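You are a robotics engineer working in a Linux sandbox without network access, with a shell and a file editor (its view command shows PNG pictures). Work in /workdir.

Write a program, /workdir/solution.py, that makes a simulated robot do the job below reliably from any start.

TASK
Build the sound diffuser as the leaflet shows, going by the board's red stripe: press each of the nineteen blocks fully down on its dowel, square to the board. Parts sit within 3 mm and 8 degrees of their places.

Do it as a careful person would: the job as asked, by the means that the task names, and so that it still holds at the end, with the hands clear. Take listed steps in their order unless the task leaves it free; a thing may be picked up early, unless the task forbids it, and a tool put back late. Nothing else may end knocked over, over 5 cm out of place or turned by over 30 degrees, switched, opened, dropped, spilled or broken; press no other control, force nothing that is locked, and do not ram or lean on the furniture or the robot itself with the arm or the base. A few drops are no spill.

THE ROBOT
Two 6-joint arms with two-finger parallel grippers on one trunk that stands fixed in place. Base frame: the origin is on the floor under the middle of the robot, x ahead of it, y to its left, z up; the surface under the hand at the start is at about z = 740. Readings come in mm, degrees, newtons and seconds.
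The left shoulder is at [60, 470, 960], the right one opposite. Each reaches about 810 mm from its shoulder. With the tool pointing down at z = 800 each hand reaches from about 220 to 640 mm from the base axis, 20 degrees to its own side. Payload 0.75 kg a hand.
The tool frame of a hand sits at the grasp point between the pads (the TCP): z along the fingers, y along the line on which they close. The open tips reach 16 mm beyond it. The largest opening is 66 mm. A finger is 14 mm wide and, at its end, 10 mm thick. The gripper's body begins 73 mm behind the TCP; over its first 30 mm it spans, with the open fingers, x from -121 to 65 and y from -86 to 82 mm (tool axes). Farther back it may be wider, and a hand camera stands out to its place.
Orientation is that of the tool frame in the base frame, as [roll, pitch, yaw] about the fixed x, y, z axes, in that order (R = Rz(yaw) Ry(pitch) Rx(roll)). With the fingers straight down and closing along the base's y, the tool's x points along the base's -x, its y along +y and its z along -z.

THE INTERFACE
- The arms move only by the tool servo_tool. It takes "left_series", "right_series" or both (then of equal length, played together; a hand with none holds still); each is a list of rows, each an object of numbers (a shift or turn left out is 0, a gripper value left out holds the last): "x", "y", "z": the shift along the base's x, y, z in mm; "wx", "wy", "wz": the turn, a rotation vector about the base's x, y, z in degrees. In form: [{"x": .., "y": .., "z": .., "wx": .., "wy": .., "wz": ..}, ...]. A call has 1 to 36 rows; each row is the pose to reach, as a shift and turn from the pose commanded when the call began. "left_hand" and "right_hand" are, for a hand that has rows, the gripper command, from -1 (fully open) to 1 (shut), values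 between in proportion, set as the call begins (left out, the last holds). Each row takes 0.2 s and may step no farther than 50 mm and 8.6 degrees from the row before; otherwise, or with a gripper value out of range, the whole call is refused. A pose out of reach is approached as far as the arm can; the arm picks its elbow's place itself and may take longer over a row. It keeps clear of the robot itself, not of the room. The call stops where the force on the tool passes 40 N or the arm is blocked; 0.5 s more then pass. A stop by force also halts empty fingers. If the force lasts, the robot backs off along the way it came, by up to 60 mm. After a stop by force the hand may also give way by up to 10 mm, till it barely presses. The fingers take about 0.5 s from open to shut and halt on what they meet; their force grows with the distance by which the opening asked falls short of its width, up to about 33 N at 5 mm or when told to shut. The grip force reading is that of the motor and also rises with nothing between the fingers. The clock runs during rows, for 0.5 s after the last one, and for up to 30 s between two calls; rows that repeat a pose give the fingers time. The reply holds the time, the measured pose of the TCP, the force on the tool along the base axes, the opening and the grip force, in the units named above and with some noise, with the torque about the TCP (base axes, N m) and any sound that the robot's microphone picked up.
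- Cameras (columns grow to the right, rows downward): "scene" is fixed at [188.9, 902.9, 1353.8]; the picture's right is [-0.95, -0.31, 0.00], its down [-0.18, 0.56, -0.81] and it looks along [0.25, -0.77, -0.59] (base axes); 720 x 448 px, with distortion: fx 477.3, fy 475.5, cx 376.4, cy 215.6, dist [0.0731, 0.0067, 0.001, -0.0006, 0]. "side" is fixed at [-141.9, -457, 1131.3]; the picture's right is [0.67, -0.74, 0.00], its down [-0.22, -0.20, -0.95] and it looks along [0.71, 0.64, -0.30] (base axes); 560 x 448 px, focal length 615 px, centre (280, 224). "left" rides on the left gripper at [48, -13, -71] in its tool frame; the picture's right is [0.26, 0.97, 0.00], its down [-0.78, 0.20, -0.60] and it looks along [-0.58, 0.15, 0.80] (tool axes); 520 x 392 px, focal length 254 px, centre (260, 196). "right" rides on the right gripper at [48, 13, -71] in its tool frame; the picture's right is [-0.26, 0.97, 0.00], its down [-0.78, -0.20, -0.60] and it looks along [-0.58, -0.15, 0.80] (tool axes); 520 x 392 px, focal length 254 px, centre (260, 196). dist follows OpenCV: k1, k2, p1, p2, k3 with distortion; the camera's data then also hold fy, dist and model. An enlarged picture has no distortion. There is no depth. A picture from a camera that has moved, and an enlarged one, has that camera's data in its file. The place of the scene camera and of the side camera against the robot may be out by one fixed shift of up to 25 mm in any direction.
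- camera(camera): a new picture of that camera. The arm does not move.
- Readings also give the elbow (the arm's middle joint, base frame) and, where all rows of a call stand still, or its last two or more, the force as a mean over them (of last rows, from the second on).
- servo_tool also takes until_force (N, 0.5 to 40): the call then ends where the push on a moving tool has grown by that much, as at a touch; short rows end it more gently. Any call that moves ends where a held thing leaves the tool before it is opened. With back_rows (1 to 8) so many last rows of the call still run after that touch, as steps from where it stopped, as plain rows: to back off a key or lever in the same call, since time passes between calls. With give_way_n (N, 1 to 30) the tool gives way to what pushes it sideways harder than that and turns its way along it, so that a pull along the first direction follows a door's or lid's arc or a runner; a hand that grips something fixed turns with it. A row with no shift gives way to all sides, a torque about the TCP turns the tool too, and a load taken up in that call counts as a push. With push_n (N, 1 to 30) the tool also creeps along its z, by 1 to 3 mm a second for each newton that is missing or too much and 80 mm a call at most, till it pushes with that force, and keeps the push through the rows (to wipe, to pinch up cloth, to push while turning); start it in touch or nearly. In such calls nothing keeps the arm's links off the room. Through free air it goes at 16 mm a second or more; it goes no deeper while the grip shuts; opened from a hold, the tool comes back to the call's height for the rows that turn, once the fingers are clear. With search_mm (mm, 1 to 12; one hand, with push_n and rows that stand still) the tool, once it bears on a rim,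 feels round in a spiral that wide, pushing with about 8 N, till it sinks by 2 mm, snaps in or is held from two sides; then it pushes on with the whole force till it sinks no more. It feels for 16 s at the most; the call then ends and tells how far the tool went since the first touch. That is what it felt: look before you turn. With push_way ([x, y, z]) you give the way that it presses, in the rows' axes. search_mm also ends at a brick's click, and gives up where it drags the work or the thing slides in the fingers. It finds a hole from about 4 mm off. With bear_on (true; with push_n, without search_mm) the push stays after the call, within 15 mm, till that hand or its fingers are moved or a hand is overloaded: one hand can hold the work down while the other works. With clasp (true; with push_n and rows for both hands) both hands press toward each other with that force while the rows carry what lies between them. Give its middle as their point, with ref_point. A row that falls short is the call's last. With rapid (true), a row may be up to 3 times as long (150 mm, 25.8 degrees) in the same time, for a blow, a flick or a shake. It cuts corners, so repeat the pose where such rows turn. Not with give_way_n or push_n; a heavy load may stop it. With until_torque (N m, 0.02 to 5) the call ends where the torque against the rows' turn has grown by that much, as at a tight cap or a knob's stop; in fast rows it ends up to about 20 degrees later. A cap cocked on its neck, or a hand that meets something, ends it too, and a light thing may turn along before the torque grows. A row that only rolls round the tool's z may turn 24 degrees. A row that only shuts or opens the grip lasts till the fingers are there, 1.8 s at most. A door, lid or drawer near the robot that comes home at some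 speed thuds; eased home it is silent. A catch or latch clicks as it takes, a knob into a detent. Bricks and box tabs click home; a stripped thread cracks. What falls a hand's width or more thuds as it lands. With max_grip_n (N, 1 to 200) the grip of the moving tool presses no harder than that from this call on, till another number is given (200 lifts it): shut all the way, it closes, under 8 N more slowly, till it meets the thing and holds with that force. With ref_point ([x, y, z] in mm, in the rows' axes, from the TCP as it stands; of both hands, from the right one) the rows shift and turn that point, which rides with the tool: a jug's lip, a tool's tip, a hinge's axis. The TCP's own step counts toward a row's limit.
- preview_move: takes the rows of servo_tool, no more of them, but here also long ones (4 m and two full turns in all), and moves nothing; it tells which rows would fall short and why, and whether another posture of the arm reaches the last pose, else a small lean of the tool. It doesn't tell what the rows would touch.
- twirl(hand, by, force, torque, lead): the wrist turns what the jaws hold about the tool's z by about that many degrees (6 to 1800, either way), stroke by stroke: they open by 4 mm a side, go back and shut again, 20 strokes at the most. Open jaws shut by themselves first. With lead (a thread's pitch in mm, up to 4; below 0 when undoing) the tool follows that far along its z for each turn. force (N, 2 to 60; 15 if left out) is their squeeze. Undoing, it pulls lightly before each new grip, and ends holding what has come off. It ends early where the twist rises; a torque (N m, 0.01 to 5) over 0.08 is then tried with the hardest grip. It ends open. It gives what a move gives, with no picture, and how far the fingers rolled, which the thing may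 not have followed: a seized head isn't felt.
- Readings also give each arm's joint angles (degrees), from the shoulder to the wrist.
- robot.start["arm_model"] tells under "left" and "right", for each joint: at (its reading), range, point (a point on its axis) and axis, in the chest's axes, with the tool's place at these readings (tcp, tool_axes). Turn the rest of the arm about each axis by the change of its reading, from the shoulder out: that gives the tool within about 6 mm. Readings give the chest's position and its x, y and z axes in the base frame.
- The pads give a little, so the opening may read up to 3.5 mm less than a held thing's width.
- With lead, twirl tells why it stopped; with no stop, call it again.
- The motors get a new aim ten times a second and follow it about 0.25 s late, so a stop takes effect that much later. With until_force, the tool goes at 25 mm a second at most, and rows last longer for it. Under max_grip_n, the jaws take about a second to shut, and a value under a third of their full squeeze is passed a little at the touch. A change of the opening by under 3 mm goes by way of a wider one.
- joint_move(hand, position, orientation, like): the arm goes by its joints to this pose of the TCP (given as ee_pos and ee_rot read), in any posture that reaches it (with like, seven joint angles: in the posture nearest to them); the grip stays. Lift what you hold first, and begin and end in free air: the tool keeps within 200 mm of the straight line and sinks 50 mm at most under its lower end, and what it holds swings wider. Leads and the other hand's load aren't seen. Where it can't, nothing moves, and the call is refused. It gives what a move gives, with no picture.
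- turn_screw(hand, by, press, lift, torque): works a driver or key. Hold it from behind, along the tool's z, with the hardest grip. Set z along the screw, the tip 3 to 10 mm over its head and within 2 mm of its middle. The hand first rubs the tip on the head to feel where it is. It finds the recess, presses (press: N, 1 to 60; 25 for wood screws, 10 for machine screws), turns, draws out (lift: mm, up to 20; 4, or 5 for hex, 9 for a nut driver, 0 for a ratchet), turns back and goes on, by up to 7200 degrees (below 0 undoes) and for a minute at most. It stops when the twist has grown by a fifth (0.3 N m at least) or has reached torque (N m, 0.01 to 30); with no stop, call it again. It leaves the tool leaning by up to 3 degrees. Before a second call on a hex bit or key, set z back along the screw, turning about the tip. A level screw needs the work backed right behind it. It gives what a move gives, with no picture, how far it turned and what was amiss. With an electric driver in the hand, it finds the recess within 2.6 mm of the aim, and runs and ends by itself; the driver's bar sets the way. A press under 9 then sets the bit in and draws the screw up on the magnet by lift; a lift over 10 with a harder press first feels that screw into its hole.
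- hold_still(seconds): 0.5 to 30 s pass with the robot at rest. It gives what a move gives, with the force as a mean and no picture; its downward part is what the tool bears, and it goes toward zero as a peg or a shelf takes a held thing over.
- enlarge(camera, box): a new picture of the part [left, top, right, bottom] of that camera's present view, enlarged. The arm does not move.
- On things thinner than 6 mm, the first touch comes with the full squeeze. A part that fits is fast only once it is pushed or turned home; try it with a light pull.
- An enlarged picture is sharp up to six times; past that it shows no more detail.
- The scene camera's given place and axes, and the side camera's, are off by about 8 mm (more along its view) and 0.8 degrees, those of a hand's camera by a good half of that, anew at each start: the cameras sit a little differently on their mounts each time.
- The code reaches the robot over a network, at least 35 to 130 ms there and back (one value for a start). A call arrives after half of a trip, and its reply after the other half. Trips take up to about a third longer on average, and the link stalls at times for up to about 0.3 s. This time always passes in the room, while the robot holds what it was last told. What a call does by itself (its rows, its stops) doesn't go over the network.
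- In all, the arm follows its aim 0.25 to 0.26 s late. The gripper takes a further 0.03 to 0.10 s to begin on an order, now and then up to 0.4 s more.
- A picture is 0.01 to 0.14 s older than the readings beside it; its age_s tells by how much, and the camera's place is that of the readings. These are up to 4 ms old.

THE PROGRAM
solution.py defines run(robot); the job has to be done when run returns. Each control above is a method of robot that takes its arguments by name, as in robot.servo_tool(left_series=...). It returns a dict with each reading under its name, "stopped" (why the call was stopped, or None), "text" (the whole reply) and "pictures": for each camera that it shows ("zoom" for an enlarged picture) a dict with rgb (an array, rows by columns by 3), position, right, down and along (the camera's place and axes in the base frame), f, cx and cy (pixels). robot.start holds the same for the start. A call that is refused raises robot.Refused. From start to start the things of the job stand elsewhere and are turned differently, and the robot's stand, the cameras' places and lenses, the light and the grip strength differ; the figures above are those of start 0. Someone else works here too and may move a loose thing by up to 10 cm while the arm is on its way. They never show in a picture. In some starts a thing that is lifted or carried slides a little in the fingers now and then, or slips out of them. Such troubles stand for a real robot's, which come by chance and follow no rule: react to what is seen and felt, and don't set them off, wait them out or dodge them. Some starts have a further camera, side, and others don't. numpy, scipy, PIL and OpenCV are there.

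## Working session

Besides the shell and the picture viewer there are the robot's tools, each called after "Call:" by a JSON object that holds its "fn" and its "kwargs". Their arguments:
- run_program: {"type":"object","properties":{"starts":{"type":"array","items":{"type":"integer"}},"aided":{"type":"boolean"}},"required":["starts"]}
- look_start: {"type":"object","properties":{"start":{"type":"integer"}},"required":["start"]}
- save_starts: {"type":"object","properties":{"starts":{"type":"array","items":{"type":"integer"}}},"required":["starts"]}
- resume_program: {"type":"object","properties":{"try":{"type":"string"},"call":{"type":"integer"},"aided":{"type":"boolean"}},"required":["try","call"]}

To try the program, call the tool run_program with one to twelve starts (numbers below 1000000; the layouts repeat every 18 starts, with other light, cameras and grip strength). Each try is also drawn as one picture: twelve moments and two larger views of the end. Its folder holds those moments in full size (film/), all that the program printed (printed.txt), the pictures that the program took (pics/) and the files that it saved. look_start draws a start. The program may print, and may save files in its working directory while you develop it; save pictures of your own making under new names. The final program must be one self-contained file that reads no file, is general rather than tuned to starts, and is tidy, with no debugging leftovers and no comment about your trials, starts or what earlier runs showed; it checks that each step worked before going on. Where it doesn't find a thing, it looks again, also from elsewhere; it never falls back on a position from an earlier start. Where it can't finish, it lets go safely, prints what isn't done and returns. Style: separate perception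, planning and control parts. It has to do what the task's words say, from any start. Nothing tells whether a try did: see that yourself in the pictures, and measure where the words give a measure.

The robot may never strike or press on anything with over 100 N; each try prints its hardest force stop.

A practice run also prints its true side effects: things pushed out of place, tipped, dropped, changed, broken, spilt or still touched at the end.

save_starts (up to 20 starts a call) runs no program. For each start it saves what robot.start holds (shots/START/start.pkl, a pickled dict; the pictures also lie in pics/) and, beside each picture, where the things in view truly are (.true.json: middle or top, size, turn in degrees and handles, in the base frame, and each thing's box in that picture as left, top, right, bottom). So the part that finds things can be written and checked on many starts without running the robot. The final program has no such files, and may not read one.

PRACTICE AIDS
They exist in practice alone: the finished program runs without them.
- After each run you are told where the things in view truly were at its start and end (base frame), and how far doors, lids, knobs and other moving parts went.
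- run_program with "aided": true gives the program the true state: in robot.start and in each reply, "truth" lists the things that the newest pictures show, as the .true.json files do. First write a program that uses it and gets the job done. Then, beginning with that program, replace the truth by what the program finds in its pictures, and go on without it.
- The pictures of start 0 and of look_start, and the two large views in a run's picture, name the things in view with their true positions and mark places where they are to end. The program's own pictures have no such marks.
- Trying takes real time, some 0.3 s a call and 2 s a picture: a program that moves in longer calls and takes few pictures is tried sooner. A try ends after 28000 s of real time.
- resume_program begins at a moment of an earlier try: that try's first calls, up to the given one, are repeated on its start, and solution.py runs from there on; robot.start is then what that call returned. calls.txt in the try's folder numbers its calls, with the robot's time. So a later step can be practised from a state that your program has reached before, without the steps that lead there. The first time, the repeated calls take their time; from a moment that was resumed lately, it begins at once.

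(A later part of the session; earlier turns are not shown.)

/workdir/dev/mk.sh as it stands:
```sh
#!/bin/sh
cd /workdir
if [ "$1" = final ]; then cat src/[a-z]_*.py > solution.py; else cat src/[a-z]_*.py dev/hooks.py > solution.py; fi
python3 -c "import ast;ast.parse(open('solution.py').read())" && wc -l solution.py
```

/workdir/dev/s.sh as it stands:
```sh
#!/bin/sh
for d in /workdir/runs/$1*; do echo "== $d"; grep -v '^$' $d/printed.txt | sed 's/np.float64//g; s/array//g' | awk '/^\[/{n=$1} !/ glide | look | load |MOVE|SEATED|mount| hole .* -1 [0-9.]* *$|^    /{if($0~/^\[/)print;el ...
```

```bash
cd /workdir; cat src/d_find*
```

```text
# ======================================================================================
# Perception: finding the kit and reading the leaflet
# ======================================================================================

STEP = 2.5
WORK_X, WORK_Y = np.arange(200.0, 780.0, STEP), np.arange(-480.0, 780.0, STEP)
ON_TABLE = spread(0, 0.15, 0.1, 0)
RESTING, LEANING = ON_TABLE + spread(4, yaw=6), spread(8, 10, 8, 8)      # doubts about a block just found
STANDING, LYING, UPSIDE_DOWN = np.eye(4), turned(y=QUARTER), turned(y=np.pi)


def grid_place(points):
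    """The column and row of the work area's grid under each point."""
    return (points[..., :2] - [WORK_X[0], WORK_Y[0]]) / STEP


def footprints(things):
    """A mask of the work area's grid under the things."""
    mask = np.zeros((len(WORK_Y), len(WORK_X)), np.uint8)
    for thing in things:
        cv2.fillConvexPoly(mask, cv2.convexHull(np.round(grid_place(thing.corners)).astype(np.int32)), 1)
    return mask


def rest_height(colour, lie):
    """How high the middle of a block is over the table."""
    return np.abs(lie[2, :3]) @ block_half(colour)


def yaw_turns(first, last, step, lie=STANDING):
    """A lie turned about the vertical; the three numbers are in degrees."""
    return [turned(z=yaw * DEG) @ lie for yaw in np.arange(first, last, step)]


def table_grey(views):
    """The middling colour of what is grey in the middle of the work area."""
    grid = grid_of(np.arange(320, 600, 8), np.arange(-250, 550, 8), TABLE_Z)
    colours = np.concatenate([sample(view.smooth, view.project(grid))[
        sample(view.past_riders, view.project(grid)) > 0.9] for view in views])
    return np.median(colours[np.ptp(colours, axis=1) < 0.35 * colours.max(1)], axis=0)


def patches(view, mask, height, width):
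    """Lays a mask on a level; gives the places of its patches that are so wide, nearest first."""
    grid = grid_of(WORK_X, WORK_Y, height)
    fill = cv2.blur(sample(mask, view.project(grid)), (int(width / STEP),) * 2)
    steep = np.linalg.norm(grid[..., :2] - view.eye[:2], axis=2) < 1.8 * (view.eye[2] - height)
    count, labels = cv2.connectedComponents(((fill > 0.88) & steep).astype(np.uint8))
    groups = [grid[labels == k] for k in range(1, count)]
    return sorted(groups, key=lambda places: np.linalg.norm(places.mean(0) - view.eye))


def find_board(view, camera_sigma):
    """The board, by its red stripe and its outline. The believed camera is levelled on it."""
    believed, sigma = view.pose, ON_TABLE + spread(50, yaw=20)
    for places in patches(view, view.colours["red"] * view.past_riders, TABLE_Z + BOARD_TOP, 5):
        middle = places.mean(0)
        way = np.linalg.svd(places - middle, full_matrices=False)[2][0]
        if not 50 < np.ptp(places @ way) < 150:
            continue
        poses = [shifted(*middle) @ turned(z=np.arctan2(*way[1::-1] * sign)) @ shifted(y=-STRIPE_Y)
                 for sign in (-1, 1)]
        wood = grid_of(np.arange(-80, 81, 20), np.arange(-80, 81, 20), 0)
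        pose = max(poses, key=lambda p: sample(view.colours["brown"], view.project(carry(p, wood))).sum())
        board, yaw = Thing(board_shape(), pose), yaw_of(pose) / DEG
        near = carry(pose, grid_of(np.arange(-40, 41, 2.5), np.arange(-9, 10, 3), -BOARD_TOP)).reshape(-1, 3)
        outline = view.of_mask(cv2.morphologyEx(view.colours["brown"], cv2.MORPH_OPEN, disc(1)))
        search(outline, [board], yaw_turns(yaw - 6, yaw + 7, 2), near, 4, view.past_riders)
        rough = refine_one(outline, board, sigma, (), (14, 9, 5, 3), camera_sigma)
        view.pose = outline.pose
        fit = refine_one(view, board, sigma, (), (4, 3, 2), camera_sigma)
        if fit.count(board) > 100 and rough.share(board) > 0.7 and fit.share(board) > 0.62:
            return board
        view.pose = believed
    return None


def follow_board(view, board, seated, others):
    """Finds a board that has been shifted, with all that sits on it; tells whether it did."""
    before, things = board.pose, [board] + seated
    yaw, steps = yaw_of(before) / DEG, np.arange(-120, 121, 5.0)
    near = (board.middle + grid_of(steps, steps, 0)).reshape(-1, 3)
    for turns, blur in ((yaw_turns(yaw - 30, yaw + 31, 3), 5), (None, 2)):
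        if turns is None:
            turns = [turn @ pose_of(board.pose[:3, :3]) for turn in yaw_turns(-3, 3.1, 1)]
            near = (board.middle + grid_of(steps / 15, steps / 15, 0)[::3, ::3]).reshape(-1, 3)
        search(view, things, turns, near, blur, view.past(others))
    sigmas = np.concatenate([spread(), ON_TABLE + spread(8, yaw=4)] + [spread()] * len(seated))
    fit = refine(view, things, np.diag(sigmas ** 2), others)
    if fit.count(*things) > 80 and fit.share(*things) > 0.65:
        return True
    board.pose = before
    return False


def find_leaflet(view, board, others):
    """The card that stands near the board and faces the robot."""
    lean = turned(x=CARD_LEAN)
    card = Thing(leaflet_shape(), lean)
    places = grid_of(np.arange(90, 330, 7), np.arange(-220, 221, 7), 1).reshape(-1, 3) + board.middle
    panel = [*PRINT_MIDDLE, 0] + grid_of(np.arange(-40, 41, 20), np.arange(-40, 41, 20), 0).reshape(-1, 3)
    free = view.past(others)
    printed = free * sum(view.colours[name] for name in ("yellow", "blue", "brown"))
    tries = []
    for turn in yaw_turns(-126, -53, 4, lean):
        likely = places[sample(printed, view.project(places[:, None] + carry(turn, panel))).mean(1) > 0.4]
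        if len(likely):
            tries.append((search(view, [card], [turn], likely, 4, free), card.pose))
    for _, card.pose in sorted(tries, key=lambda entry: -entry[0])[:3]:
        fit = refine_one(view, card, spread(10, 1, 0.7, 4), others, (8, 5, 3, 2))
        if fit.count(card) > 70 and fit.share(card) > 0.72:
            return card
    return None


def colour_share(view, block, others):
    """How much of a block's top is in sight, and how much of its top, or else its sides, has its colour."""
    points = face_points(block)[:5].reshape(-1, 3)
    seen = view.shows(points, [block] + [other for other in others if other is not block])
    coloured = sample(view.colours[block.colour], view.project(points)) * seen
    return seen[:16].mean(), max(coloured[:16].sum() / max(seen[:16].sum(), 1), coloured[16:].sum() / max(seen[16:].sum(), 14))


def stands_free(block, others):
    core = carry(block.placed, block_skin(block.colour, 3.0))
    return gap_between(core, np.concatenate([NO_SOLIDS] + [thing.solids[:1] for thing in others])) > 0


def block_merit(view, block, others, sigma, reaches=(5, 3, 2)):
    """Fits a supposed block; gives the share of its edges that are there, or 0 if it is unlikely."""
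    fit = refine_one(view, block, sigma, others, reaches)
    whole = facing_edges(view, block).sum()
    seen, coloured = colour_share(view, block, others)
    likely = fit.count(block) > 0.55 * whole and seen > 0.6 and coloured > 0.8 and stands_free(block, others)
    return fit.share(block) * likely


def find_resting(view, colour, lie, known):
    """Unknown blocks of one colour that rest flat on the table in one lie, each with its merit."""
    height = rest_height(colour, lie)
    turns = yaw_turns(0, 90 if lie is STANDING else 180, 6, lie)
    levels = (height, 12 - height) if colour == "black" else (height,)      # a black top may glare
    blur = 2 if view.eye[2] - TABLE_Z > 250 else 3
    found, tried = {}, [np.full(3, np.inf)]
    while True:
        others = known + list(found)
        free = view.past([thing for thing in others if thing.colour])
        groups = [places - [0, 0, level] for level in levels
                  for places in patches(view, view.colours[colour] * free, TABLE_Z + height + level, 18)]
        count = len(tried)
        for places in groups:
            places = places[np.linalg.norm(places[:, None] - tried, axis=2).min(1) > 14]
            if not 3 < len(places) < 1500:
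                continue
            block = new_block(colour, lie)
            if search(view, [block], turns, places[::len(places) // 500 + 1], blur, free) < 0.5:
                tried += list(places[::4])
                continue
            tried.append(block.middle)
            merit = block_merit(view, block, others, RESTING)
            if merit > 0.68:
                found[block] = merit
                break
        if len(tried) == count or len(tried) > 1500:
            return found


@lru_cache(maxsize=None)
def leaning_turns():
    """Turns that spread over all the ways that a block can lean."""
    return [turn for lean in np.arange(0, 91, 11.25) * DEG for spin in np.arange(0, 90, 15) * DEG
            for turn in yaw_turns(0, 360, 360 / (1 + int(33 * np.sin(lean))), turned(y=lean) @ turned(z=spin))]


def find_leaning(view, colour, known, area):
    """Unknown blocks of one colour that lie anyhow within an area of the grid, each with its merit."""
    free = view.past([thing for thing in known if thing.colour])
    mask = cv2.morphologyEx((view.colours[colour] * free > 0.9).astype(np.uint8), cv2.MORPH_OPEN, disc(2))
    count, labels, sizes, middles = cv2.connectedComponentsWithStats(mask)
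    steps = np.arange(-15 - HEIGHTS[colour] // 30 * 3, 25, 3)
    sideways = carry(pose_of(view.pose[:3, :3]), grid_of(steps, steps, 0).reshape(-1, 3))
    found = {}
    for k in range(1, count):
        place = view.point_at(middles[k], TABLE_Z + 35)
        size = sizes[k, cv2.CC_STAT_AREA] * ((place - view.eye) @ view.pose[:3, 2] / view.f) ** 2
        if sample(area.astype(np.float32), grid_place(place)) < 0.5 or not 400 < size < 2000 + 75 * HEIGHTS[colour]:
            continue
        probe, starts = new_block(colour, STANDING), []
        highest = max([TABLE_Z + 35] + [thing.corners[:, 2].max() for thing in known
                                        if thing.colour and np.linalg.norm(thing.middle - place) < 90])
        for turn in leaning_turns():
            heights = rest_height(colour, turn) + np.arange(TABLE_Z + 3, highest + 10, 20)
            places = np.concatenate([view.point_at(middles[k], height) + sideways for height in heights])
            starts.append((search(view, [probe], [turn], places, 3, free, 40), probe.pose))
        tries = []
        for _, start in sorted(starts, key=lambda entry: -entry[0])[:30]:
            block = new_block(colour, start)
            merit = block_merit(view, block, known, LEANING, (7, 4, 3, 2))
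            unexplained = view.past([block])[labels == k].mean()
            tries.append(((merit - unexplained) * (block.corners[:, 2].min() > TABLE_Z - 6), block))
        merit, block = max(tries, key=lambda entry: entry[0])
        if merit > 0.7:
            found[block] = merit
    return found


def hole_contrast(view, block, end, others):
    """How much darker the middle of a block's upper (1) or lower (-1) end is; None if it does not show well."""
    angles = np.arange(12) * np.pi / 6
    ring = np.c_[np.cos(angles), np.sin(angles), np.zeros(12)]
    middle = [0, 0, end * HEIGHTS[block.colour] / 2]
    inner, outer = [carry(block.placed, middle + ring * radius) for radius in (1.8, 9)]
    sight = view.eye - inner.mean(0)
    if end * block.placed[:3, 2] @ sight * view.f / (sight @ sight) < 0.55 or not view.shows(outer, others).all():
        return None
    inner, outer = [np.median(sample(view.smooth, view.project(points)).sum(1)) for points in (inner, outer)]
    contrast = 1 - inner / outer
    return contrast if outer > 100 or contrast > 0.3 else None


def fit_load(view, mount, load, others):
    """How a block lies in the fingers, also if it has slid or swung: the share that matches, and the pose."""
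    def fitted(pose, reaches):
        probe.pose = pose
        return refine_one(view, probe, sigma, others, reaches).share(probe), probe.pose

    believed, view.pose = view.pose, mount
    others = [Thing(thing.shape, mount @ inverse(believed) @ thing.placed) for thing in others]
    probe = Thing(block_shape(load.colour, even=True), load.pose)
    sigma = np.array([3, 1, 4, 1.5 * DEG, 4 * DEG, 1.5 * DEG])
    best = fitted(load.pose, (9, 5, 3, 2))
    if best[0] < 0.85:
        length = HEIGHTS[load.colour] / 2 + 8
        pads = grid_of(np.arange(-19, 19.1, 1.2), np.arange(-length, length, 1.2), 0)[..., [0, 2, 1]]
        starts = []
        for pitch, part in itertools.product(np.arange(-40, 41, 4) * DEG, np.array_split(pads, int(length / 12))):
            turn = turned(y=pitch) @ pose_of(load.pose[:3, :3])
            places = [0, load.pose[1, 3], PAD_Z] - carry(turn, part.reshape(-1, 3))
            starts.append((search(view, [probe], [turn], places, 3, view.past_riders), probe.pose))
        for _, start in sorted(starts, key=lambda entry: -entry[0])[:6]:
            share, pose = fitted(start, (5, 3, 2))
            best = max(best, (share - 0.04, pose), key=lambda entry: entry[0])
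    view.pose = believed
    return best


def printed_colour(tint):
    """The colour of a square on the card, given as a share of the paper's; None for bare board."""
    light, blue = tint.max(), tint[2] / tint[0]
    if blue > 1.45:
        return "blue"
    if light > 0.6:
        return "yellow" if blue < 0.6 else "white"
    return None if blue < 0.76 else "black"


def plan_points(card, points):
    """Where points of the board's plane lie in the card's view from above."""
    flat = PRINT_MIDDLE + PRINT_SCALE * np.asarray(points, float)
    return carry(card.pose, np.c_[flat, np.zeros(len(flat))])


def read_plan(view, card, others):
    """The colour for each cell, as the card's view from above shows it; None if unreadable."""
    def colour_at(points, turn=np.eye(2)):
        points = plan_points(card, np.asarray(points) @ turn.T)
        colours = sample(view.smooth, view.project(points))[view.shows(points, others)]
        return np.median(colours, axis=0) if 2 * len(colours) >= len(points) else np.full(3, np.nan)

    paper = colour_at([(x, y) for x in (-120, 120) for y in range(-90, 91, 20)])
    turns = [turned(z=k * QUARTER)[:2, :2] for k in range(4)]
    stripes = np.array([colour_at([(x, STRIPE_Y) for x in range(-50, 51, 10)], turn) for turn in turns])
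    patch = np.array(list(itertools.product((-7, 0, 7), repeat=2)))
    turn = turns[np.nan_to_num(stripes[:, 0] / stripes[:, 1]).argmax()]
    tints = np.array([colour_at(cell_centre(cell) + patch, turn) for cell in CELLS]) / paper
    if np.isnan(tints).any() or np.isnan(stripes).any():
        return None
    plan = {cell: colour for cell, colour in zip(CELLS, map(printed_colour, tints)) if colour}
    return plan if all(list(plan.values()).count(c) == n for c, n in COUNTS.items()) else None
```

```bash
cd /workdir; dev/mk.sh; tail -3 solution.py
```

```text
2600 solution.py
    _say('END seated',len(W.seated),'worst',np.abs(E).max(0)/[1,1,DEG],'real %.0fs cpu %.0fs'%(_time.time()-t,_time.process_time()))
    cv2.imwrite(_OUT[0]+'grid.png',np.dstack([W.bare*120,W.bare*120+footprints(W.things)*100,W.foreign*255]).astype(np.uint8))
    if not _OUT[0]: print('\n'*3000)
```

Call:
{"fn": "run_program", "kwargs": {"starts": [216,217,218,219,221,222,225,226,228,229,230,233], "aided": true}}

```text
start 216: the program ran to its end; ended at 1400 s after 556 calls; force stops 0; side effects: none; picture: runs/020_start216/film.png
truly, at the start (base frame, mm): diffuser board middle [442.0, 228.0, 755.0], turned -93.0 degrees; short diffuser block middle [423.0, 369.0, 752.0], turned -99.0 degrees; short diffuser block middle [323.0, 63.0, 752.0], turned -135.0 degrees; short diffuser block middle [361.0, 381.0, 752.0], turned -91.0 degrees; short diffuser block middle [383.0, -144.0, 752.0], turned -81.0 degrees; short diffuser block middle [395.0, 1.0, 752.0], turned -37.0 degrees; medium diffuser block middle [427.0, 571.0, 765.0], turned 107.0 degrees; medium diffuser block middle [418.0, 467.0, 765.0], turned 119.0 degrees; medium diffuser block middle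 [508.0, -196.0, 765.0], turned -124.0 degrees; medium diffuser block middle [328.0, 447.0, 765.0], turned -87.0 degrees; medium diffuser block middle [403.0, 64.0, 765.0], turned -117.0 degrees; long diffuser block middle [414.0, -70.0, 777.0], turned 15.0 degrees; long diffuser block middle [481.0, 15.0, 777.0], turned 171.0 degrees; long diffuser block middle [545.0, 536.0, 777.0], turned -62.0 degrees; long diffuser block middle [490.0, -57.0, 777.0], turned -75.0 degrees; long diffuser block middle [488.0, 450.0, 777.0], turned -89.0 degrees
truly, at the end (base frame, mm): diffuser board middle [441.0, 231.0, 755.0], turned -93.0 degrees; short diffuser block middle [441.0, 159.0, 771.0], turned -94.0 degrees; short diffuser block middle [519.0, 262.0, 771.0], turned -93.0 degrees; short diffuser block middle [481.0, 228.0, 771.0], turned -94.0 degrees; short diffuser block middle [371.0, 199.0, 771.0], turned -94.0 degrees; short diffuser block middle [413.0, 304.0, 771.0], turned -94.0 degrees; medium diffuser block middle [513.0, 154.0, 783.0], turned 87.0 degrees; medium diffuser block middle [409.0, 233.0, 783.0], turned 86.0 degrees; medium diffuser block middle [378.0, 307.0, 783.0], turned 177.0 degrees; medium diffuser block middle [443.0, 194.0, 783.0], turned 176.0 degrees; medium diffuser block middle [483.0, 264.0, 783.0], turned 176.0 degrees; long diffuser block middle [447.0, 266.0, 796.0], turned -3.0 degrees; long diffuser block middle [405.0, 161.0, 796.0], turned 177.0 degrees; long diffuser block middle [479.0, 192.0, 796.0], turned -93.0 degrees; long diffuser block middle [373.0, 235.0, 796.0], turned -5.0 degrees; long diffuser block middle [521.0, 298.0, 796.0], turned 87.0 degrees

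start 217: the program ran to its end; ended at 1336 s after 582 calls; force stops 0; side effects: none; picture: runs/020_start217/film.png
truly, at the start (base frame, mm): diffuser board middle [406.0, 220.0, 755.0], turned -90.0 degrees; short diffuser block middle [362.0, 379.0, 752.0], turned -76.0 degrees; short diffuser block middle [307.0, 9.0, 752.0], turned 156.0 degrees; short diffuser block middle [291.0, 362.0, 752.0], turned -97.0 degrees; short diffuser block middle [335.0, -72.0, 752.0], turned -88.0 degrees; short diffuser block middle [349.0, 81.0, 752.0], turned -81.0 degrees; medium diffuser block middle [346.0, 542.0, 765.0], turned 158.0 degrees; medium diffuser block middle [410.0, 479.0, 765.0], turned -91.0 degrees; medium diffuser block middle [306.0, -128.0, 765.0], turned -73.0 degrees; medium diffuser block middle [322.0, 445.0, 765.0], turned 15.0 degrees; medium diffuser block middle [491.0, 44.0, 765.0], turned -172.0 degrees; long diffuser block middle [391.0, -118.0, 777.0], turned -8.0 degrees; long diffuser block middle [590.0, 129.0, 777.0], turned 6.0 degrees; long diffuser block middle [478.0, 529.0, 777.0], turned 42.0 degrees; long diffuser block middle [430.0, -31.0, 777.0], turned -69.0 degrees; long diffuser block middle [536.0, 442.0, 777.0], turned -108.0 degrees
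truly, at the end (base frame, mm): diffuser board middle [402.0, 224.0, 755.0], turned -91.0 degrees; short diffuser block middle [478.0, 260.0, 771.0], turned -91.0 degrees; short diffuser block middle [442.0, 224.0, 771.0], turned 179.0 degrees; short diffuser block middle [405.0, 152.0, 771.0], turned -90.0 degrees; short diffuser block middle [333.0, 189.0, 771.0], turned -90.0 degrees; short diffuser block middle [370.0, 297.0, 771.0], turned -1.0 degrees; medium diffuser block middle [442.0, 260.0, 783.0], turned 89.0 degrees; medium diffuser block middle [405.0, 188.0, 783.0], turned 179.0 degrees; medium diffuser block middle [334.0, 297.0, 783.0], turned 0.0 degrees; medium diffuser block middle [477.0, 152.0, 783.0], turned 0.0 degrees; medium diffuser block middle [370.0, 225.0, 783.0], turned -90.0 degrees; long diffuser block middle [334.0, 225.0, 796.0], turned -1.0 degrees; long diffuser block middle [406.0, 260.0, 796.0], turned 0.0 degrees; long diffuser block middle [441.0, 188.0, 796.0], turned 0.0 degrees; long diffuser block middle [369.0, 153.0, 796.0], turned -1.0 degrees; long diffuser block middle [478.0, 296.0, 796.0], turned 179.0 degrees

start 218: the program ran to its end; ended at 1221 s after 521 calls; force stops 0; side effects: none; picture: runs/020_start218/film.png
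truly, at the start (base frame, mm): diffuser board middle [406.0, 170.0, 755.0], turned -90.0 degrees; short diffuser block middle [339.0, 309.0, 752.0], turned -103.0 degrees; short diffuser block middle [286.0, -59.0, 752.0], turned -72.0 degrees; short diffuser block middle [276.0, 320.0, 752.0], turned 14.0 degrees; short diffuser block middle [370.0, -220.0, 752.0], turned 117.0 degrees; short diffuser block middle [285.0, 30.0, 752.0], turned -110.0 degrees; medium diffuser block middle [300.0, 497.0, 765.0], turned -54.0 degrees; medium diffuser block middle [445.0, 331.0, 765.0], turned -75.0 degrees; medium diffuser block middle [367.0, -146.0, 765.0], turned -105.0 degrees; medium diffuser block middle [307.0, 408.0, 765.0], turned -92.0 degrees; medium diffuser block middle [371.0, 30.0, 765.0], turned 43.0 degrees; long diffuser block middle [442.0, -167.0, 777.0], turned -11.0 degrees; long diffuser block middle [559.0, 117.0, 777.0], turned -122.0 degrees; long diffuser block middle [370.0, 455.0, 777.0], turned -116.0 degrees; long diffuser block middle [410.0, -63.0, 777.0], turned -70.0 degrees; long diffuser block middle [444.0, 398.0, 777.0], turned -75.0 degrees
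truly, at the end (base frame, mm): diffuser board middle [405.0, 172.0, 755.0], turned -90.0 degrees; short diffuser block middle [409.0, 100.0, 771.0], turned -90.0 degrees; short diffuser block middle [445.0, 172.0, 771.0], turned 0.0 degrees; short diffuser block middle [337.0, 135.0, 771.0], turned 0.0 degrees; short diffuser block middle [373.0, 244.0, 771.0], turned -90.0 degrees; short diffuser block middle [481.0, 208.0, 771.0], turned -90.0 degrees; medium diffuser block middle [445.0, 208.0, 783.0], turned 180.0 degrees; medium diffuser block middle [373.0, 172.0, 783.0], turned -90.0 degrees; medium diffuser block middle [337.0, 243.0, 783.0], turned -90.0 degrees; medium diffuser block middle [409.0, 136.0, 783.0], turned -180.0 degrees; medium diffuser block middle [481.0, 100.0, 783.0], turned 90.0 degrees; long diffuser block middle [337.0, 171.0, 796.0], turned 90.0 degrees; long diffuser block middle [481.0, 244.0, 796.0], turned -90.0 degrees; long diffuser block middle [445.0, 136.0, 796.0], turned -90.0 degrees; long diffuser block middle [409.0, 208.0, 796.0], turned 0.0 degrees; long diffuser block middle [373.0, 100.0, 796.0], turned -90.0 degrees

start 219: the program ran to its end; ended at 1433 s after 597 calls; force stops 0; side effects: none; picture: runs/020_start219/film.png
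truly, at the start (base frame, mm): diffuser board middle [371.0, 133.0, 755.0], turned -88.0 degrees; short diffuser block middle [392.0, 275.0, 752.0], turned -88.0 degrees; short diffuser block middle [314.0, -108.0, 752.0], turned -89.0 degrees; short diffuser block middle [309.0, 272.0, 752.0], turned -173.0 degrees; short diffuser block middle [296.0, -215.0, 752.0], turned -2.0 degrees; short diffuser block middle [289.0, -43.0, 752.0], turned 162.0 degrees; medium diffuser block middle [307.0, 394.0, 765.0], turned -21.0 degrees; medium diffuser block middle [385.0, 355.0, 765.0], turned -85.0 degrees; medium diffuser block middle [387.0, -211.0, 765.0], turned -83.0 degrees; medium diffuser block middle [325.0, 337.0, 765.0], turned -83.0 degrees; medium diffuser block middle [378.0, -39.0, 765.0], turned -92.0 degrees; long diffuser block middle [492.0, -143.0, 777.0], turned 47.0 degrees; long diffuser block middle [433.0, -11.0, 777.0], turned -87.0 degrees; long diffuser block middle [380.0, 423.0, 777.0], turned 27.0 degrees; long diffuser block middle [386.0, -110.0, 777.0], turned -94.0 degrees; long diffuser block middle [444.0, 341.0, 777.0], turned -58.0 degrees
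truly, at the end (base frame, mm): diffuser board middle [370.0, 138.0, 755.0], turned -88.0 degrees; short diffuser block middle [376.0, 66.0, 771.0], turned -178.0 degrees; short diffuser block middle [335.0, 209.0, 771.0], turned 92.0 degrees; short diffuser block middle [410.0, 139.0, 771.0], turned -178.0 degrees; short diffuser block middle [303.0, 100.0, 771.0], turned -88.0 degrees; short diffuser block middle [444.0, 176.0, 771.0], turned -88.0 degrees; medium diffuser block middle [448.0, 68.0, 783.0], turned -88.0 degrees; medium diffuser block middle [408.0, 175.0, 783.0], turned -178.0 degrees; medium diffuser block middle [338.0, 137.0, 783.0], turned 2.0 degrees; medium diffuser block middle [375.0, 102.0, 783.0], turned -88.0 degrees; medium diffuser block middle [299.0, 208.0, 783.0], turned 2.0 degrees; long diffuser block middle [372.0, 174.0, 796.0], turned -179.0 degrees; long diffuser block middle [443.0, 212.0, 796.0], turned -88.0 degrees; long diffuser block middle [411.0, 103.0, 796.0], turned 2.0 degrees; long diffuser block middle [302.0, 136.0, 796.0], turned 2.0 degrees; long diffuser block middle [340.0, 65.0, 796.0], turned 2.0 degrees

start 221: the program ran to its end; ended at 1327 s after 570 calls; force stops 0; side effects: none; picture: runs/020_start221/film.png
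truly, at the start (base frame, mm): diffuser board middle [405.0, 165.0, 755.0], turned -88.0 degrees; short diffuser block middle [462.0, 315.0, 752.0], turned -85.0 degrees; short diffuser block middle [277.0, -60.0, 752.0], turned -87.0 degrees; short diffuser block middle [308.0, 309.0, 752.0], turned -37.0 degrees; short diffuser block middle [389.0, -167.0, 752.0], turned 67.0 degrees; short diffuser block middle [310.0, -2.0, 752.0], turned -93.0 degrees; medium diffuser block middle [326.0, 479.0, 765.0], turned -174.0 degrees; medium diffuser block middle [440.0, 370.0, 765.0], turned -85.0 degrees; medium diffuser block middle [307.0, -113.0, 765.0], turned -7.0 degrees; medium diffuser block middle [315.0, 378.0, 765.0], turned 170.0 degrees; medium diffuser block middle [377.0, 9.0, 765.0], turned -87.0 degrees; long diffuser block middle [462.0, -132.0, 777.0], turned -35.0 degrees; long diffuser block middle [447.0, 21.0, 777.0], turned -13.0 degrees; long diffuser block middle [397.0, 450.0, 777.0], turned -97.0 degrees; long diffuser block middle [423.0, -46.0, 777.0], turned 103.0 degrees; long diffuser block middle [508.0, 455.0, 777.0], turned -56.0 degrees
truly, at the end (base frame, mm): diffuser board middle [402.0, 169.0, 755.0], turned -89.0 degrees; short diffuser block middle [368.0, 241.0, 771.0], turned -89.0 degrees; short diffuser block middle [408.0, 98.0, 771.0], turned 1.0 degrees; short diffuser block middle [442.0, 170.0, 771.0], turned -179.0 degrees; short diffuser block middle [335.0, 132.0, 771.0], turned 1.0 degrees; short diffuser block middle [477.0, 207.0, 771.0], turned -88.0 degrees; medium diffuser block middle [407.0, 134.0, 783.0], turned 92.0 degrees; medium diffuser block middle [370.0, 169.0, 783.0], turned 1.0 degrees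; medium diffuser block middle [332.0, 240.0, 783.0], turned 92.0 degrees; medium diffuser block middle [480.0, 99.0, 783.0], turned -178.0 degrees; medium diffuser block middle [441.0, 206.0, 783.0], turned -89.0 degrees; long diffuser block middle [334.0, 168.0, 796.0], turned 92.0 degrees; long diffuser block middle [476.0, 243.0, 796.0], turned 2.0 degrees; long diffuser block middle [443.0, 134.0, 796.0], turned -89.0 degrees; long diffuser block middle [405.0, 206.0, 796.0], turned 1.0 degrees; long diffuser block middle [372.0, 97.0, 796.0], turned 2.0 degrees

start 222: the program ran to its end; ended at 1351 s after 561 calls; force stops 0; side effects: none; picture: runs/020_start222/film.png
truly, at the start (base frame, mm): diffuser board middle [378.0, 221.0, 755.0], turned -93.0 degrees; short diffuser block middle [364.0, 385.0, 752.0], turned -96.0 degrees; short diffuser block middle [299.0, -32.0, 752.0], turned -174.0 degrees; short diffuser block middle [286.0, 367.0, 752.0], turned -92.0 degrees; short diffuser block middle [368.0, -180.0, 752.0], turned -42.0 degrees; short diffuser block middle [300.0, 58.0, 752.0], turned 101.0 degrees; medium diffuser block middle [318.0, 572.0, 765.0], turned 71.0 degrees; medium diffuser block middle [389.0, 470.0, 765.0], turned 93.0 degrees; medium diffuser block middle [478.0, -181.0, 765.0], turned -64.0 degrees; medium diffuser block middle [296.0, 443.0, 765.0], turned -84.0 degrees; medium diffuser block middle [367.0, 27.0, 765.0], turned -119.0 degrees; long diffuser block middle [473.0, -105.0, 777.0], turned -61.0 degrees; long diffuser block middle [516.0, 73.0, 777.0], turned -103.0 degrees; long diffuser block middle [376.0, 525.0, 777.0], turned -90.0 degrees; long diffuser block middle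 [375.0, -50.0, 777.0], turned 74.0 degrees; long diffuser block middle [504.0, 457.0, 777.0], turned 62.0 degrees
truly, at the end (base frame, mm): diffuser board middle [377.0, 223.0, 755.0], turned -94.0 degrees; short diffuser block middle [455.0, 255.0, 771.0], turned -94.0 degrees; short diffuser block middle [307.0, 192.0, 771.0], turned 86.0 degrees; short diffuser block middle [417.0, 221.0, 771.0], turned -94.0 degrees; short diffuser block middle [350.0, 297.0, 771.0], turned -4.0 degrees; short diffuser block middle [377.0, 151.0, 771.0], turned 176.0 degrees; medium diffuser block middle [448.0, 147.0, 783.0], turned 86.0 degrees; medium diffuser block middle [345.0, 226.0, 783.0], turned 176.0 degrees; medium diffuser block middle [314.0, 300.0, 783.0], turned 176.0 degrees; medium diffuser block middle [379.0, 187.0, 783.0], turned 176.0 degrees; medium diffuser block middle [419.0, 257.0, 783.0], turned -94.0 degrees; long diffuser block middle [309.0, 228.0, 796.0], turned -94.0 degrees; long diffuser block middle [341.0, 154.0, 796.0], turned -94.0 degrees; long diffuser block middle [458.0, 290.0, 796.0], turned -4.0 degrees; long diffuser block middle [384.0, 259.0, 796.0], turned 87.0 degrees; long diffuser block middle [415.0, 185.0, 796.0], turned 86.0 degrees

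start 225: the program ran to its end; ended at 1380 s after 563 calls; force stops 0; side effects: none; picture: runs/020_start225/film.png
truly, at the start (base frame, mm): diffuser board middle [446.0, 329.0, 755.0], turned -89.0 degrees; short diffuser block middle [382.0, 485.0, 752.0], turned -141.0 degrees; short diffuser block middle [375.0, 91.0, 752.0], turned -87.0 degrees; short diffuser block middle [320.0, 494.0, 752.0], turned -104.0 degrees; short diffuser block middle [361.0, -50.0, 752.0], turned 178.0 degrees; short diffuser block middle [393.0, 183.0, 752.0], turned -99.0 degrees; medium diffuser block middle [403.0, 662.0, 765.0], turned -64.0 degrees; medium diffuser block middle [424.0, 554.0, 765.0], turned -130.0 degrees; medium diffuser block middle [491.0, -76.0, 765.0], turned -124.0 degrees; medium diffuser block middle [446.0, 469.0, 765.0], turned -81.0 degrees; medium diffuser block middle [456.0, 162.0, 765.0], turned 25.0 degrees; long diffuser block middle [531.0, 144.0, 777.0], turned -146.0 degrees; long diffuser block middle [631.0, 243.0, 777.0], turned 140.0 degrees; long diffuser block middle [513.0, 633.0, 777.0], turned -76.0 degrees; long diffuser block middle [489.0, 56.0, 777.0], turned -50.0 degrees; long diffuser block middle [505.0, 560.0, 777.0], turned -81.0 degrees
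truly, at the end (base frame, mm): diffuser board middle [444.0, 331.0, 755.0], turned -89.0 degrees; short diffuser block middle [411.0, 402.0, 771.0], turned -180.0 degrees; short diffuser block middle [449.0, 259.0, 771.0], turned 1.0 degrees; short diffuser block middle [519.0, 368.0, 771.0], turned -89.0 degrees; short diffuser block middle [376.0, 294.0, 771.0], turned -180.0 degrees; short diffuser block middle [484.0, 331.0, 771.0], turned -90.0 degrees; medium diffuser block middle [521.0, 260.0, 783.0], turned -90.0 degrees; medium diffuser block middle [412.0, 330.0, 783.0], turned -180.0 degrees; medium diffuser block middle [375.0, 402.0, 783.0], turned -89.0 degrees; medium diffuser block middle [483.0, 367.0, 783.0], turned -179.0 degrees; medium diffuser block middle [448.0, 295.0, 783.0], turned 0.0 degrees; long diffuser block middle [413.0, 258.0, 796.0], turned -90.0 degrees; long diffuser block middle [447.0, 367.0, 796.0], turned -179.0 degrees; long diffuser block middle [519.0, 404.0, 796.0], turned -89.0 degrees; long diffuser block middle [376.0, 330.0, 796.0], turned 0.0 degrees; long diffuser block middle [484.0, 295.0, 796.0], turned -89.0 degrees

start 226: the program ran to its end; ended at 1132 s after 498 calls; force stops 0; side effects: none; picture: runs/020_start226/film.png
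truly, at the start (base frame, mm): diffuser board middle [399.0, 287.0, 755.0], turned -91.0 degrees; short diffuser block middle [386.0, 443.0, 752.0], turned 114.0 degrees; short diffuser block middle [301.0, 32.0, 752.0], turned -82.0 degrees; short diffuser block middle [301.0, 427.0, 752.0], turned -91.0 degrees; short diffuser block middle [294.0, -88.0, 752.0], turned -137.0 degrees; short diffuser block middle [292.0, 143.0, 752.0], turned -65.0 degrees; medium diffuser block middle [364.0, 617.0, 765.0], turned 143.0 degrees; medium diffuser block middle [311.0, 539.0, 765.0], turned 115.0 degrees; medium diffuser block middle [375.0, -64.0, 765.0], turned -102.0 degrees; medium diffuser block middle [327.0, 480.0, 765.0], turned -94.0 degrees; medium diffuser block middle [362.0, 132.0, 765.0], turned -93.0 degrees; long diffuser block middle [457.0, -67.0, 777.0], turned -101.0 degrees; long diffuser block middle [506.0, 125.0, 777.0], turned 126.0 degrees; long diffuser block middle [442.0, 564.0, 777.0], turned 14.0 degrees; long diffuser block middle [368.0, 32.0, 777.0], turned -84.0 degrees; long diffuser block middle [445.0, 494.0, 777.0], turned -92.0 degrees
truly, at the end (base frame, mm): diffuser board middle [394.0, 293.0, 755.0], turned -92.0 degrees; short diffuser block middle [471.0, 327.0, 771.0], turned 88.0 degrees; short diffuser block middle [434.0, 292.0, 771.0], turned -92.0 degrees; short diffuser block middle [325.0, 259.0, 771.0], turned -2.0 degrees; short diffuser block middle [364.0, 366.0, 771.0], turned 178.0 degrees; short diffuser block middle [396.0, 221.0, 771.0], turned -2.0 degrees; medium diffuser block middle [468.0, 219.0, 783.0], turned 88.0 degrees; medium diffuser block middle [397.0, 257.0, 783.0], turned -2.0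 degrees; medium diffuser block middle [328.0, 367.0, 783.0], turned 178.0 degrees; medium diffuser block middle [435.0, 328.0, 783.0], turned 178.0 degrees; medium diffuser block middle [362.0, 294.0, 783.0], turned -2.0 degrees; long diffuser block middle [326.0, 295.0, 796.0], turned -92.0 degrees; long diffuser block middle [472.0, 363.0, 796.0], turned 88.0 degrees; long diffuser block middle [433.0, 256.0, 796.0], turned -2.0 degrees; long diffuser block middle [360.0, 222.0, 796.0], turned -92.0 degrees; long diffuser block middle [399.0, 329.0, 796.0], turned 178.0 degrees

start 228: the program ran to its end; ended at 1241 s after 538 calls; force stops 0; side effects: none; picture: runs/020_start228/film.png
truly, at the start (base frame, mm): diffuser board middle [421.0, 221.0, 755.0], turned -91.0 degrees; short diffuser block middle [458.0, 379.0, 752.0], turned -62.0 degrees; short diffuser block middle [318.0, -47.0, 752.0], turned -104.0 degrees; short diffuser block middle [338.0, 377.0, 752.0], turned -114.0 degrees; short diffuser block middle [385.0, -141.0, 752.0], turned -167.0 degrees; short diffuser block middle [325.0, 36.0, 752.0], turned -166.0 degrees; medium diffuser block middle [346.0, 527.0, 765.0], turned 82.0 degrees; medium diffuser block middle [473.0, 470.0, 765.0], turned 75.0 degrees; medium diffuser block middle [462.0, -165.0, 765.0], turned 110.0 degrees; medium diffuser block middle [358.0, 438.0, 765.0], turned -80.0 degrees; medium diffuser block middle [392.0, 74.0, 765.0], turned -121.0 degrees; long diffuser block middle [457.0, -68.0, 777.0], turned 165.0 degrees; long diffuser block middle [614.0, 106.0, 777.0], turned 143.0 degrees; long diffuser block middle [441.0, 542.0, 777.0], turned -115.0 degrees; long diffuser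 block middle [390.0, -46.0, 777.0], turned -126.0 degrees; long diffuser block middle [638.0, 467.0, 777.0], turned 93.0 degrees
truly, at the end (base frame, mm): diffuser board middle [417.0, 225.0, 755.0], turned -91.0 degrees; short diffuser block middle [420.0, 153.0, 771.0], turned -91.0 degrees; short diffuser block middle [348.0, 190.0, 771.0], turned -91.0 degrees; short diffuser block middle [457.0, 225.0, 771.0], turned 179.0 degrees; short diffuser block middle [385.0, 298.0, 771.0], turned -91.0 degrees; short diffuser block middle [493.0, 260.0, 771.0], turned -91.0 degrees; medium diffuser block middle [385.0, 226.0, 783.0], turned 90.0 degrees; medium diffuser block middle [457.0, 261.0, 783.0], turned -1.0 degrees; medium diffuser block middle [349.0, 298.0, 783.0], turned -90.0 degrees; medium diffuser block middle [492.0, 152.0, 783.0], turned -91.0 degrees; medium diffuser block middle [420.0, 189.0, 783.0], turned 180.0 degrees; long diffuser block middle [349.0, 226.0, 796.0], turned 179.0 degrees; long diffuser block middle [421.0, 261.0, 796.0], turned 180.0 degrees; long diffuser block middle [456.0, 189.0, 796.0], turned -90.0 degrees; long diffuser block middle [384.0, 154.0, 796.0], turned -91.0 degrees; long diffuser block middle [493.0, 296.0, 796.0], turned -1.0 degrees

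start 229: the program ran to its end; ended at 1590 s after 557 calls; force stops 0; side effects: diffuser block13 on the floor; picture: runs/020_start229/film.png
truly, at the start (base frame, mm): diffuser board middle [427.0, 214.0, 755.0], turned -90.0 degrees; short diffuser block middle [389.0, 366.0, 752.0], turned -17.0 degrees; short diffuser block middle [329.0, 6.0, 752.0], turned -83.0 degrees; short diffuser block middle [312.0, 383.0, 752.0], turned 166.0 degrees; short diffuser block middle [308.0, -51.0, 752.0], turned 99.0 degrees; short diffuser block middle [273.0, 190.0, 752.0], turned 2.0 degrees; medium diffuser block middle [298.0, 515.0, 765.0], turned -155.0 degrees; medium diffuser block middle [388.0, 445.0, 765.0], turned -97.0 degrees; medium diffuser block middle [383.0, -151.0, 765.0], turned 22.0 degrees; medium diffuser block middle [301.0, 445.0, 765.0], turned 160.0 degrees; medium diffuser block middle [285.0, 123.0, 765.0], turned -68.0 degrees; long diffuser block middle [446.0, -140.0, 777.0], turned -120.0 degrees; long diffuser block middle [518.0, 37.0, 777.0], turned -169.0 degrees; long diffuser block middle [465.0, 575.0, 777.0], turned -167.0 degrees; long diffuser block middle [448.0, 71.0, 777.0], turned -85.0 degrees; long diffuser block middle [499.0, 452.0, 777.0], turned -111.0 degrees
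truly, at the end (base frame, mm): diffuser board middle [423.0, 219.0, 755.0], turned -90.0 degrees; short diffuser block middle [499.0, 256.0, 771.0], turned 0.0 degrees; short diffuser block middle [428.0, 147.0, 771.0], turned 0.0 degrees; short diffuser block middle [463.0, 220.0, 771.0], turned -90.0 degrees; short diffuser block middle [356.0, 183.0, 771.0], turned 180.0 degrees; short diffuser block middle [391.0, 291.0, 771.0], turned 90.0 degrees; medium diffuser block middle [428.0, 183.0, 783.0], turned 180.0 degrees; medium diffuser block middle [463.0, 256.0, 783.0], turned 90.0 degrees; medium diffuser block middle [355.0, 291.0, 783.0], turned 180.0 degrees; medium diffuser block middle [500.0, 148.0, 783.0], turned -180.0 degrees; medium diffuser block middle [391.0, 219.0, 783.0], turned 90.0 degrees; long diffuser block middle [427.0, 255.0, 796.0], turned 0.0 degrees; long diffuser block middle [392.0, 147.0, 796.0], turned -90.0 degrees; long diffuser block middle [814.0, 844.0, 17.0], turned -176.0 degrees; long diffuser block middle [499.0, 292.0, 796.0], turned 0.0 degrees; long diffuser block middle [464.0, 184.0, 796.0], turned -90.0 degrees

start 230: the program ran to its end; ended at 1442 s after 600 calls; force stops 0; side effects: none; picture: runs/020_start230/film.png
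truly, at the start (base frame, mm): diffuser board middle [416.0, 180.0, 755.0], turned -90.0 degrees; short diffuser block middle [368.0, 323.0, 752.0], turned -113.0 degrees; short diffuser block middle [292.0, -63.0, 752.0], turned -95.0 degrees; short diffuser block middle [280.0, 336.0, 752.0], turned -86.0 degrees; short diffuser block middle [385.0, -239.0, 752.0], turned 99.0 degrees; short diffuser block middle [297.0, 26.0, 752.0], turned -98.0 degrees; medium diffuser block middle [313.0, 459.0, 765.0], turned -53.0 degrees; medium diffuser block middle [373.0, 382.0, 765.0], turned -102.0 degrees; medium diffuser block middle [494.0, -192.0, 765.0], turned 155.0 degrees; medium diffuser block middle [295.0, 393.0, 765.0], turned -83.0 degrees; medium diffuser block middle [376.0, 34.0, 765.0], turned -82.0 degrees; long diffuser block middle [447.0, -121.0, 777.0], turned -55.0 degrees; long diffuser block middle [469.0, 10.0, 777.0], turned -5.0 degrees; long diffuser block middle [374.0, 508.0, 777.0], turned -105.0 degrees; long diffuser block middle [384.0, -70.0, 777.0], turned -55.0 degrees; long diffuser block middle [414.0, 444.0, 777.0], turned -91.0 degrees
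truly, at the end (base frame, mm): diffuser board middle [414.0, 183.0, 755.0], turned -89.0 degrees; short diffuser block middle [454.0, 183.0, 771.0], turned 1.0 degrees; short diffuser block middle [346.0, 145.0, 771.0], turned -89.0 degrees; short diffuser block middle [489.0, 220.0, 771.0], turned -89.0 degrees; short diffuser block middle [380.0, 254.0, 771.0], turned -180.0 degrees; short diffuser block middle [419.0, 111.0, 771.0], turned 1.0 degrees; medium diffuser block middle [453.0, 219.0, 783.0], turned -179.0 degrees; medium diffuser block middle [382.0, 182.0, 783.0], turned 91.0 degrees; medium diffuser block middle [344.0, 253.0, 783.0], turned -179.0 degrees; medium diffuser block middle [418.0, 147.0, 783.0], turned -179.0 degrees; medium diffuser block middle [491.0, 112.0, 783.0], turned 1.0 degrees; long diffuser block middle [346.0, 181.0, 796.0], turned 1.0 degrees; long diffuser block middle [417.0, 219.0, 796.0], turned 1.0 degrees; long diffuser block middle [383.0, 110.0, 796.0], turned -89.0 degrees; long diffuser block middle [488.0, 256.0, 796.0], turned -88.0 degrees; long diffuser block middle [454.0, 147.0, 796.0], turned -89.0 degrees

start 233: the program ran to its end; ended at 1336 s after 583 calls; force stops 0; side effects: none; picture: runs/020_start233/film.png
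truly, at the start (base frame, mm): diffuser board middle [418.0, 164.0, 755.0], turned -90.0 degrees; short diffuser block middle [390.0, 341.0, 752.0], turned -86.0 degrees; short diffuser block middle [303.0, -45.0, 752.0], turned 87.0 degrees; short diffuser block middle [304.0, 301.0, 752.0], turned -15.0 degrees; short diffuser block middle [379.0, 6.0, 752.0], turned 156.0 degrees; short diffuser block middle [310.0, 8.0, 752.0], turned -84.0 degrees; medium diffuser block middle [302.0, 526.0, 765.0], turned 60.0 degrees; medium diffuser block middle [372.0, 416.0, 765.0], turned 24.0 degrees; medium diffuser block middle [360.0, -164.0, 765.0], turned 50.0 degrees; medium diffuser block middle [303.0, 422.0, 765.0], turned -106.0 degrees; medium diffuser block middle [446.0, 15.0, 765.0], turned -118.0 degrees; long diffuser block middle [516.0, -246.0, 777.0], turned -163.0 degrees; long diffuser block middle [509.0, -8.0, 777.0], turned -93.0 degrees; long diffuser block middle [374.0, 484.0, 777.0], turned -69.0 degrees; long diffuser block middle [361.0, -87.0, 777.0], turned -117.0 degrees; long diffuser block middle [455.0, 446.0, 777.0], turned -37.0 degrees
truly, at the end (base frame, mm): diffuser board middle [415.0, 167.0, 755.0], turned -90.0 degrees; short diffuser block middle [455.0, 167.0, 771.0], turned -90.0 degrees; short diffuser block middle [383.0, 239.0, 771.0], turned 90.0 degrees; short diffuser block middle [419.0, 95.0, 771.0], turned 0.0 degrees; short diffuser block middle [347.0, 131.0, 771.0], turned 90.0 degrees; short diffuser block middle [491.0, 203.0, 771.0], turned 0.0 degrees; medium diffuser block middle [419.0, 131.0, 783.0], turned 0.0 degrees; medium diffuser block middle [455.0, 203.0, 783.0], turned 90.0 degrees;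 medium diffuser block middle [347.0, 239.0, 783.0], turned 0.0 degrees; medium diffuser block middle [491.0, 95.0, 783.0], turned 90.0 degrees; medium diffuser block middle [383.0, 167.0, 783.0], turned -90.0 degrees; long diffuser block middle [419.0, 203.0, 796.0], turned 0.0 degrees; long diffuser block middle [347.0, 167.0, 796.0], turned 0.0 degrees; long diffuser block middle [455.0, 131.0, 796.0], turned -90.0 degrees; long diffuser block middle [491.0, 239.0, 796.0], turned 180.0 degrees; long diffuser block middle [383.0, 95.0, 796.0], turned 0.0 degrees
```

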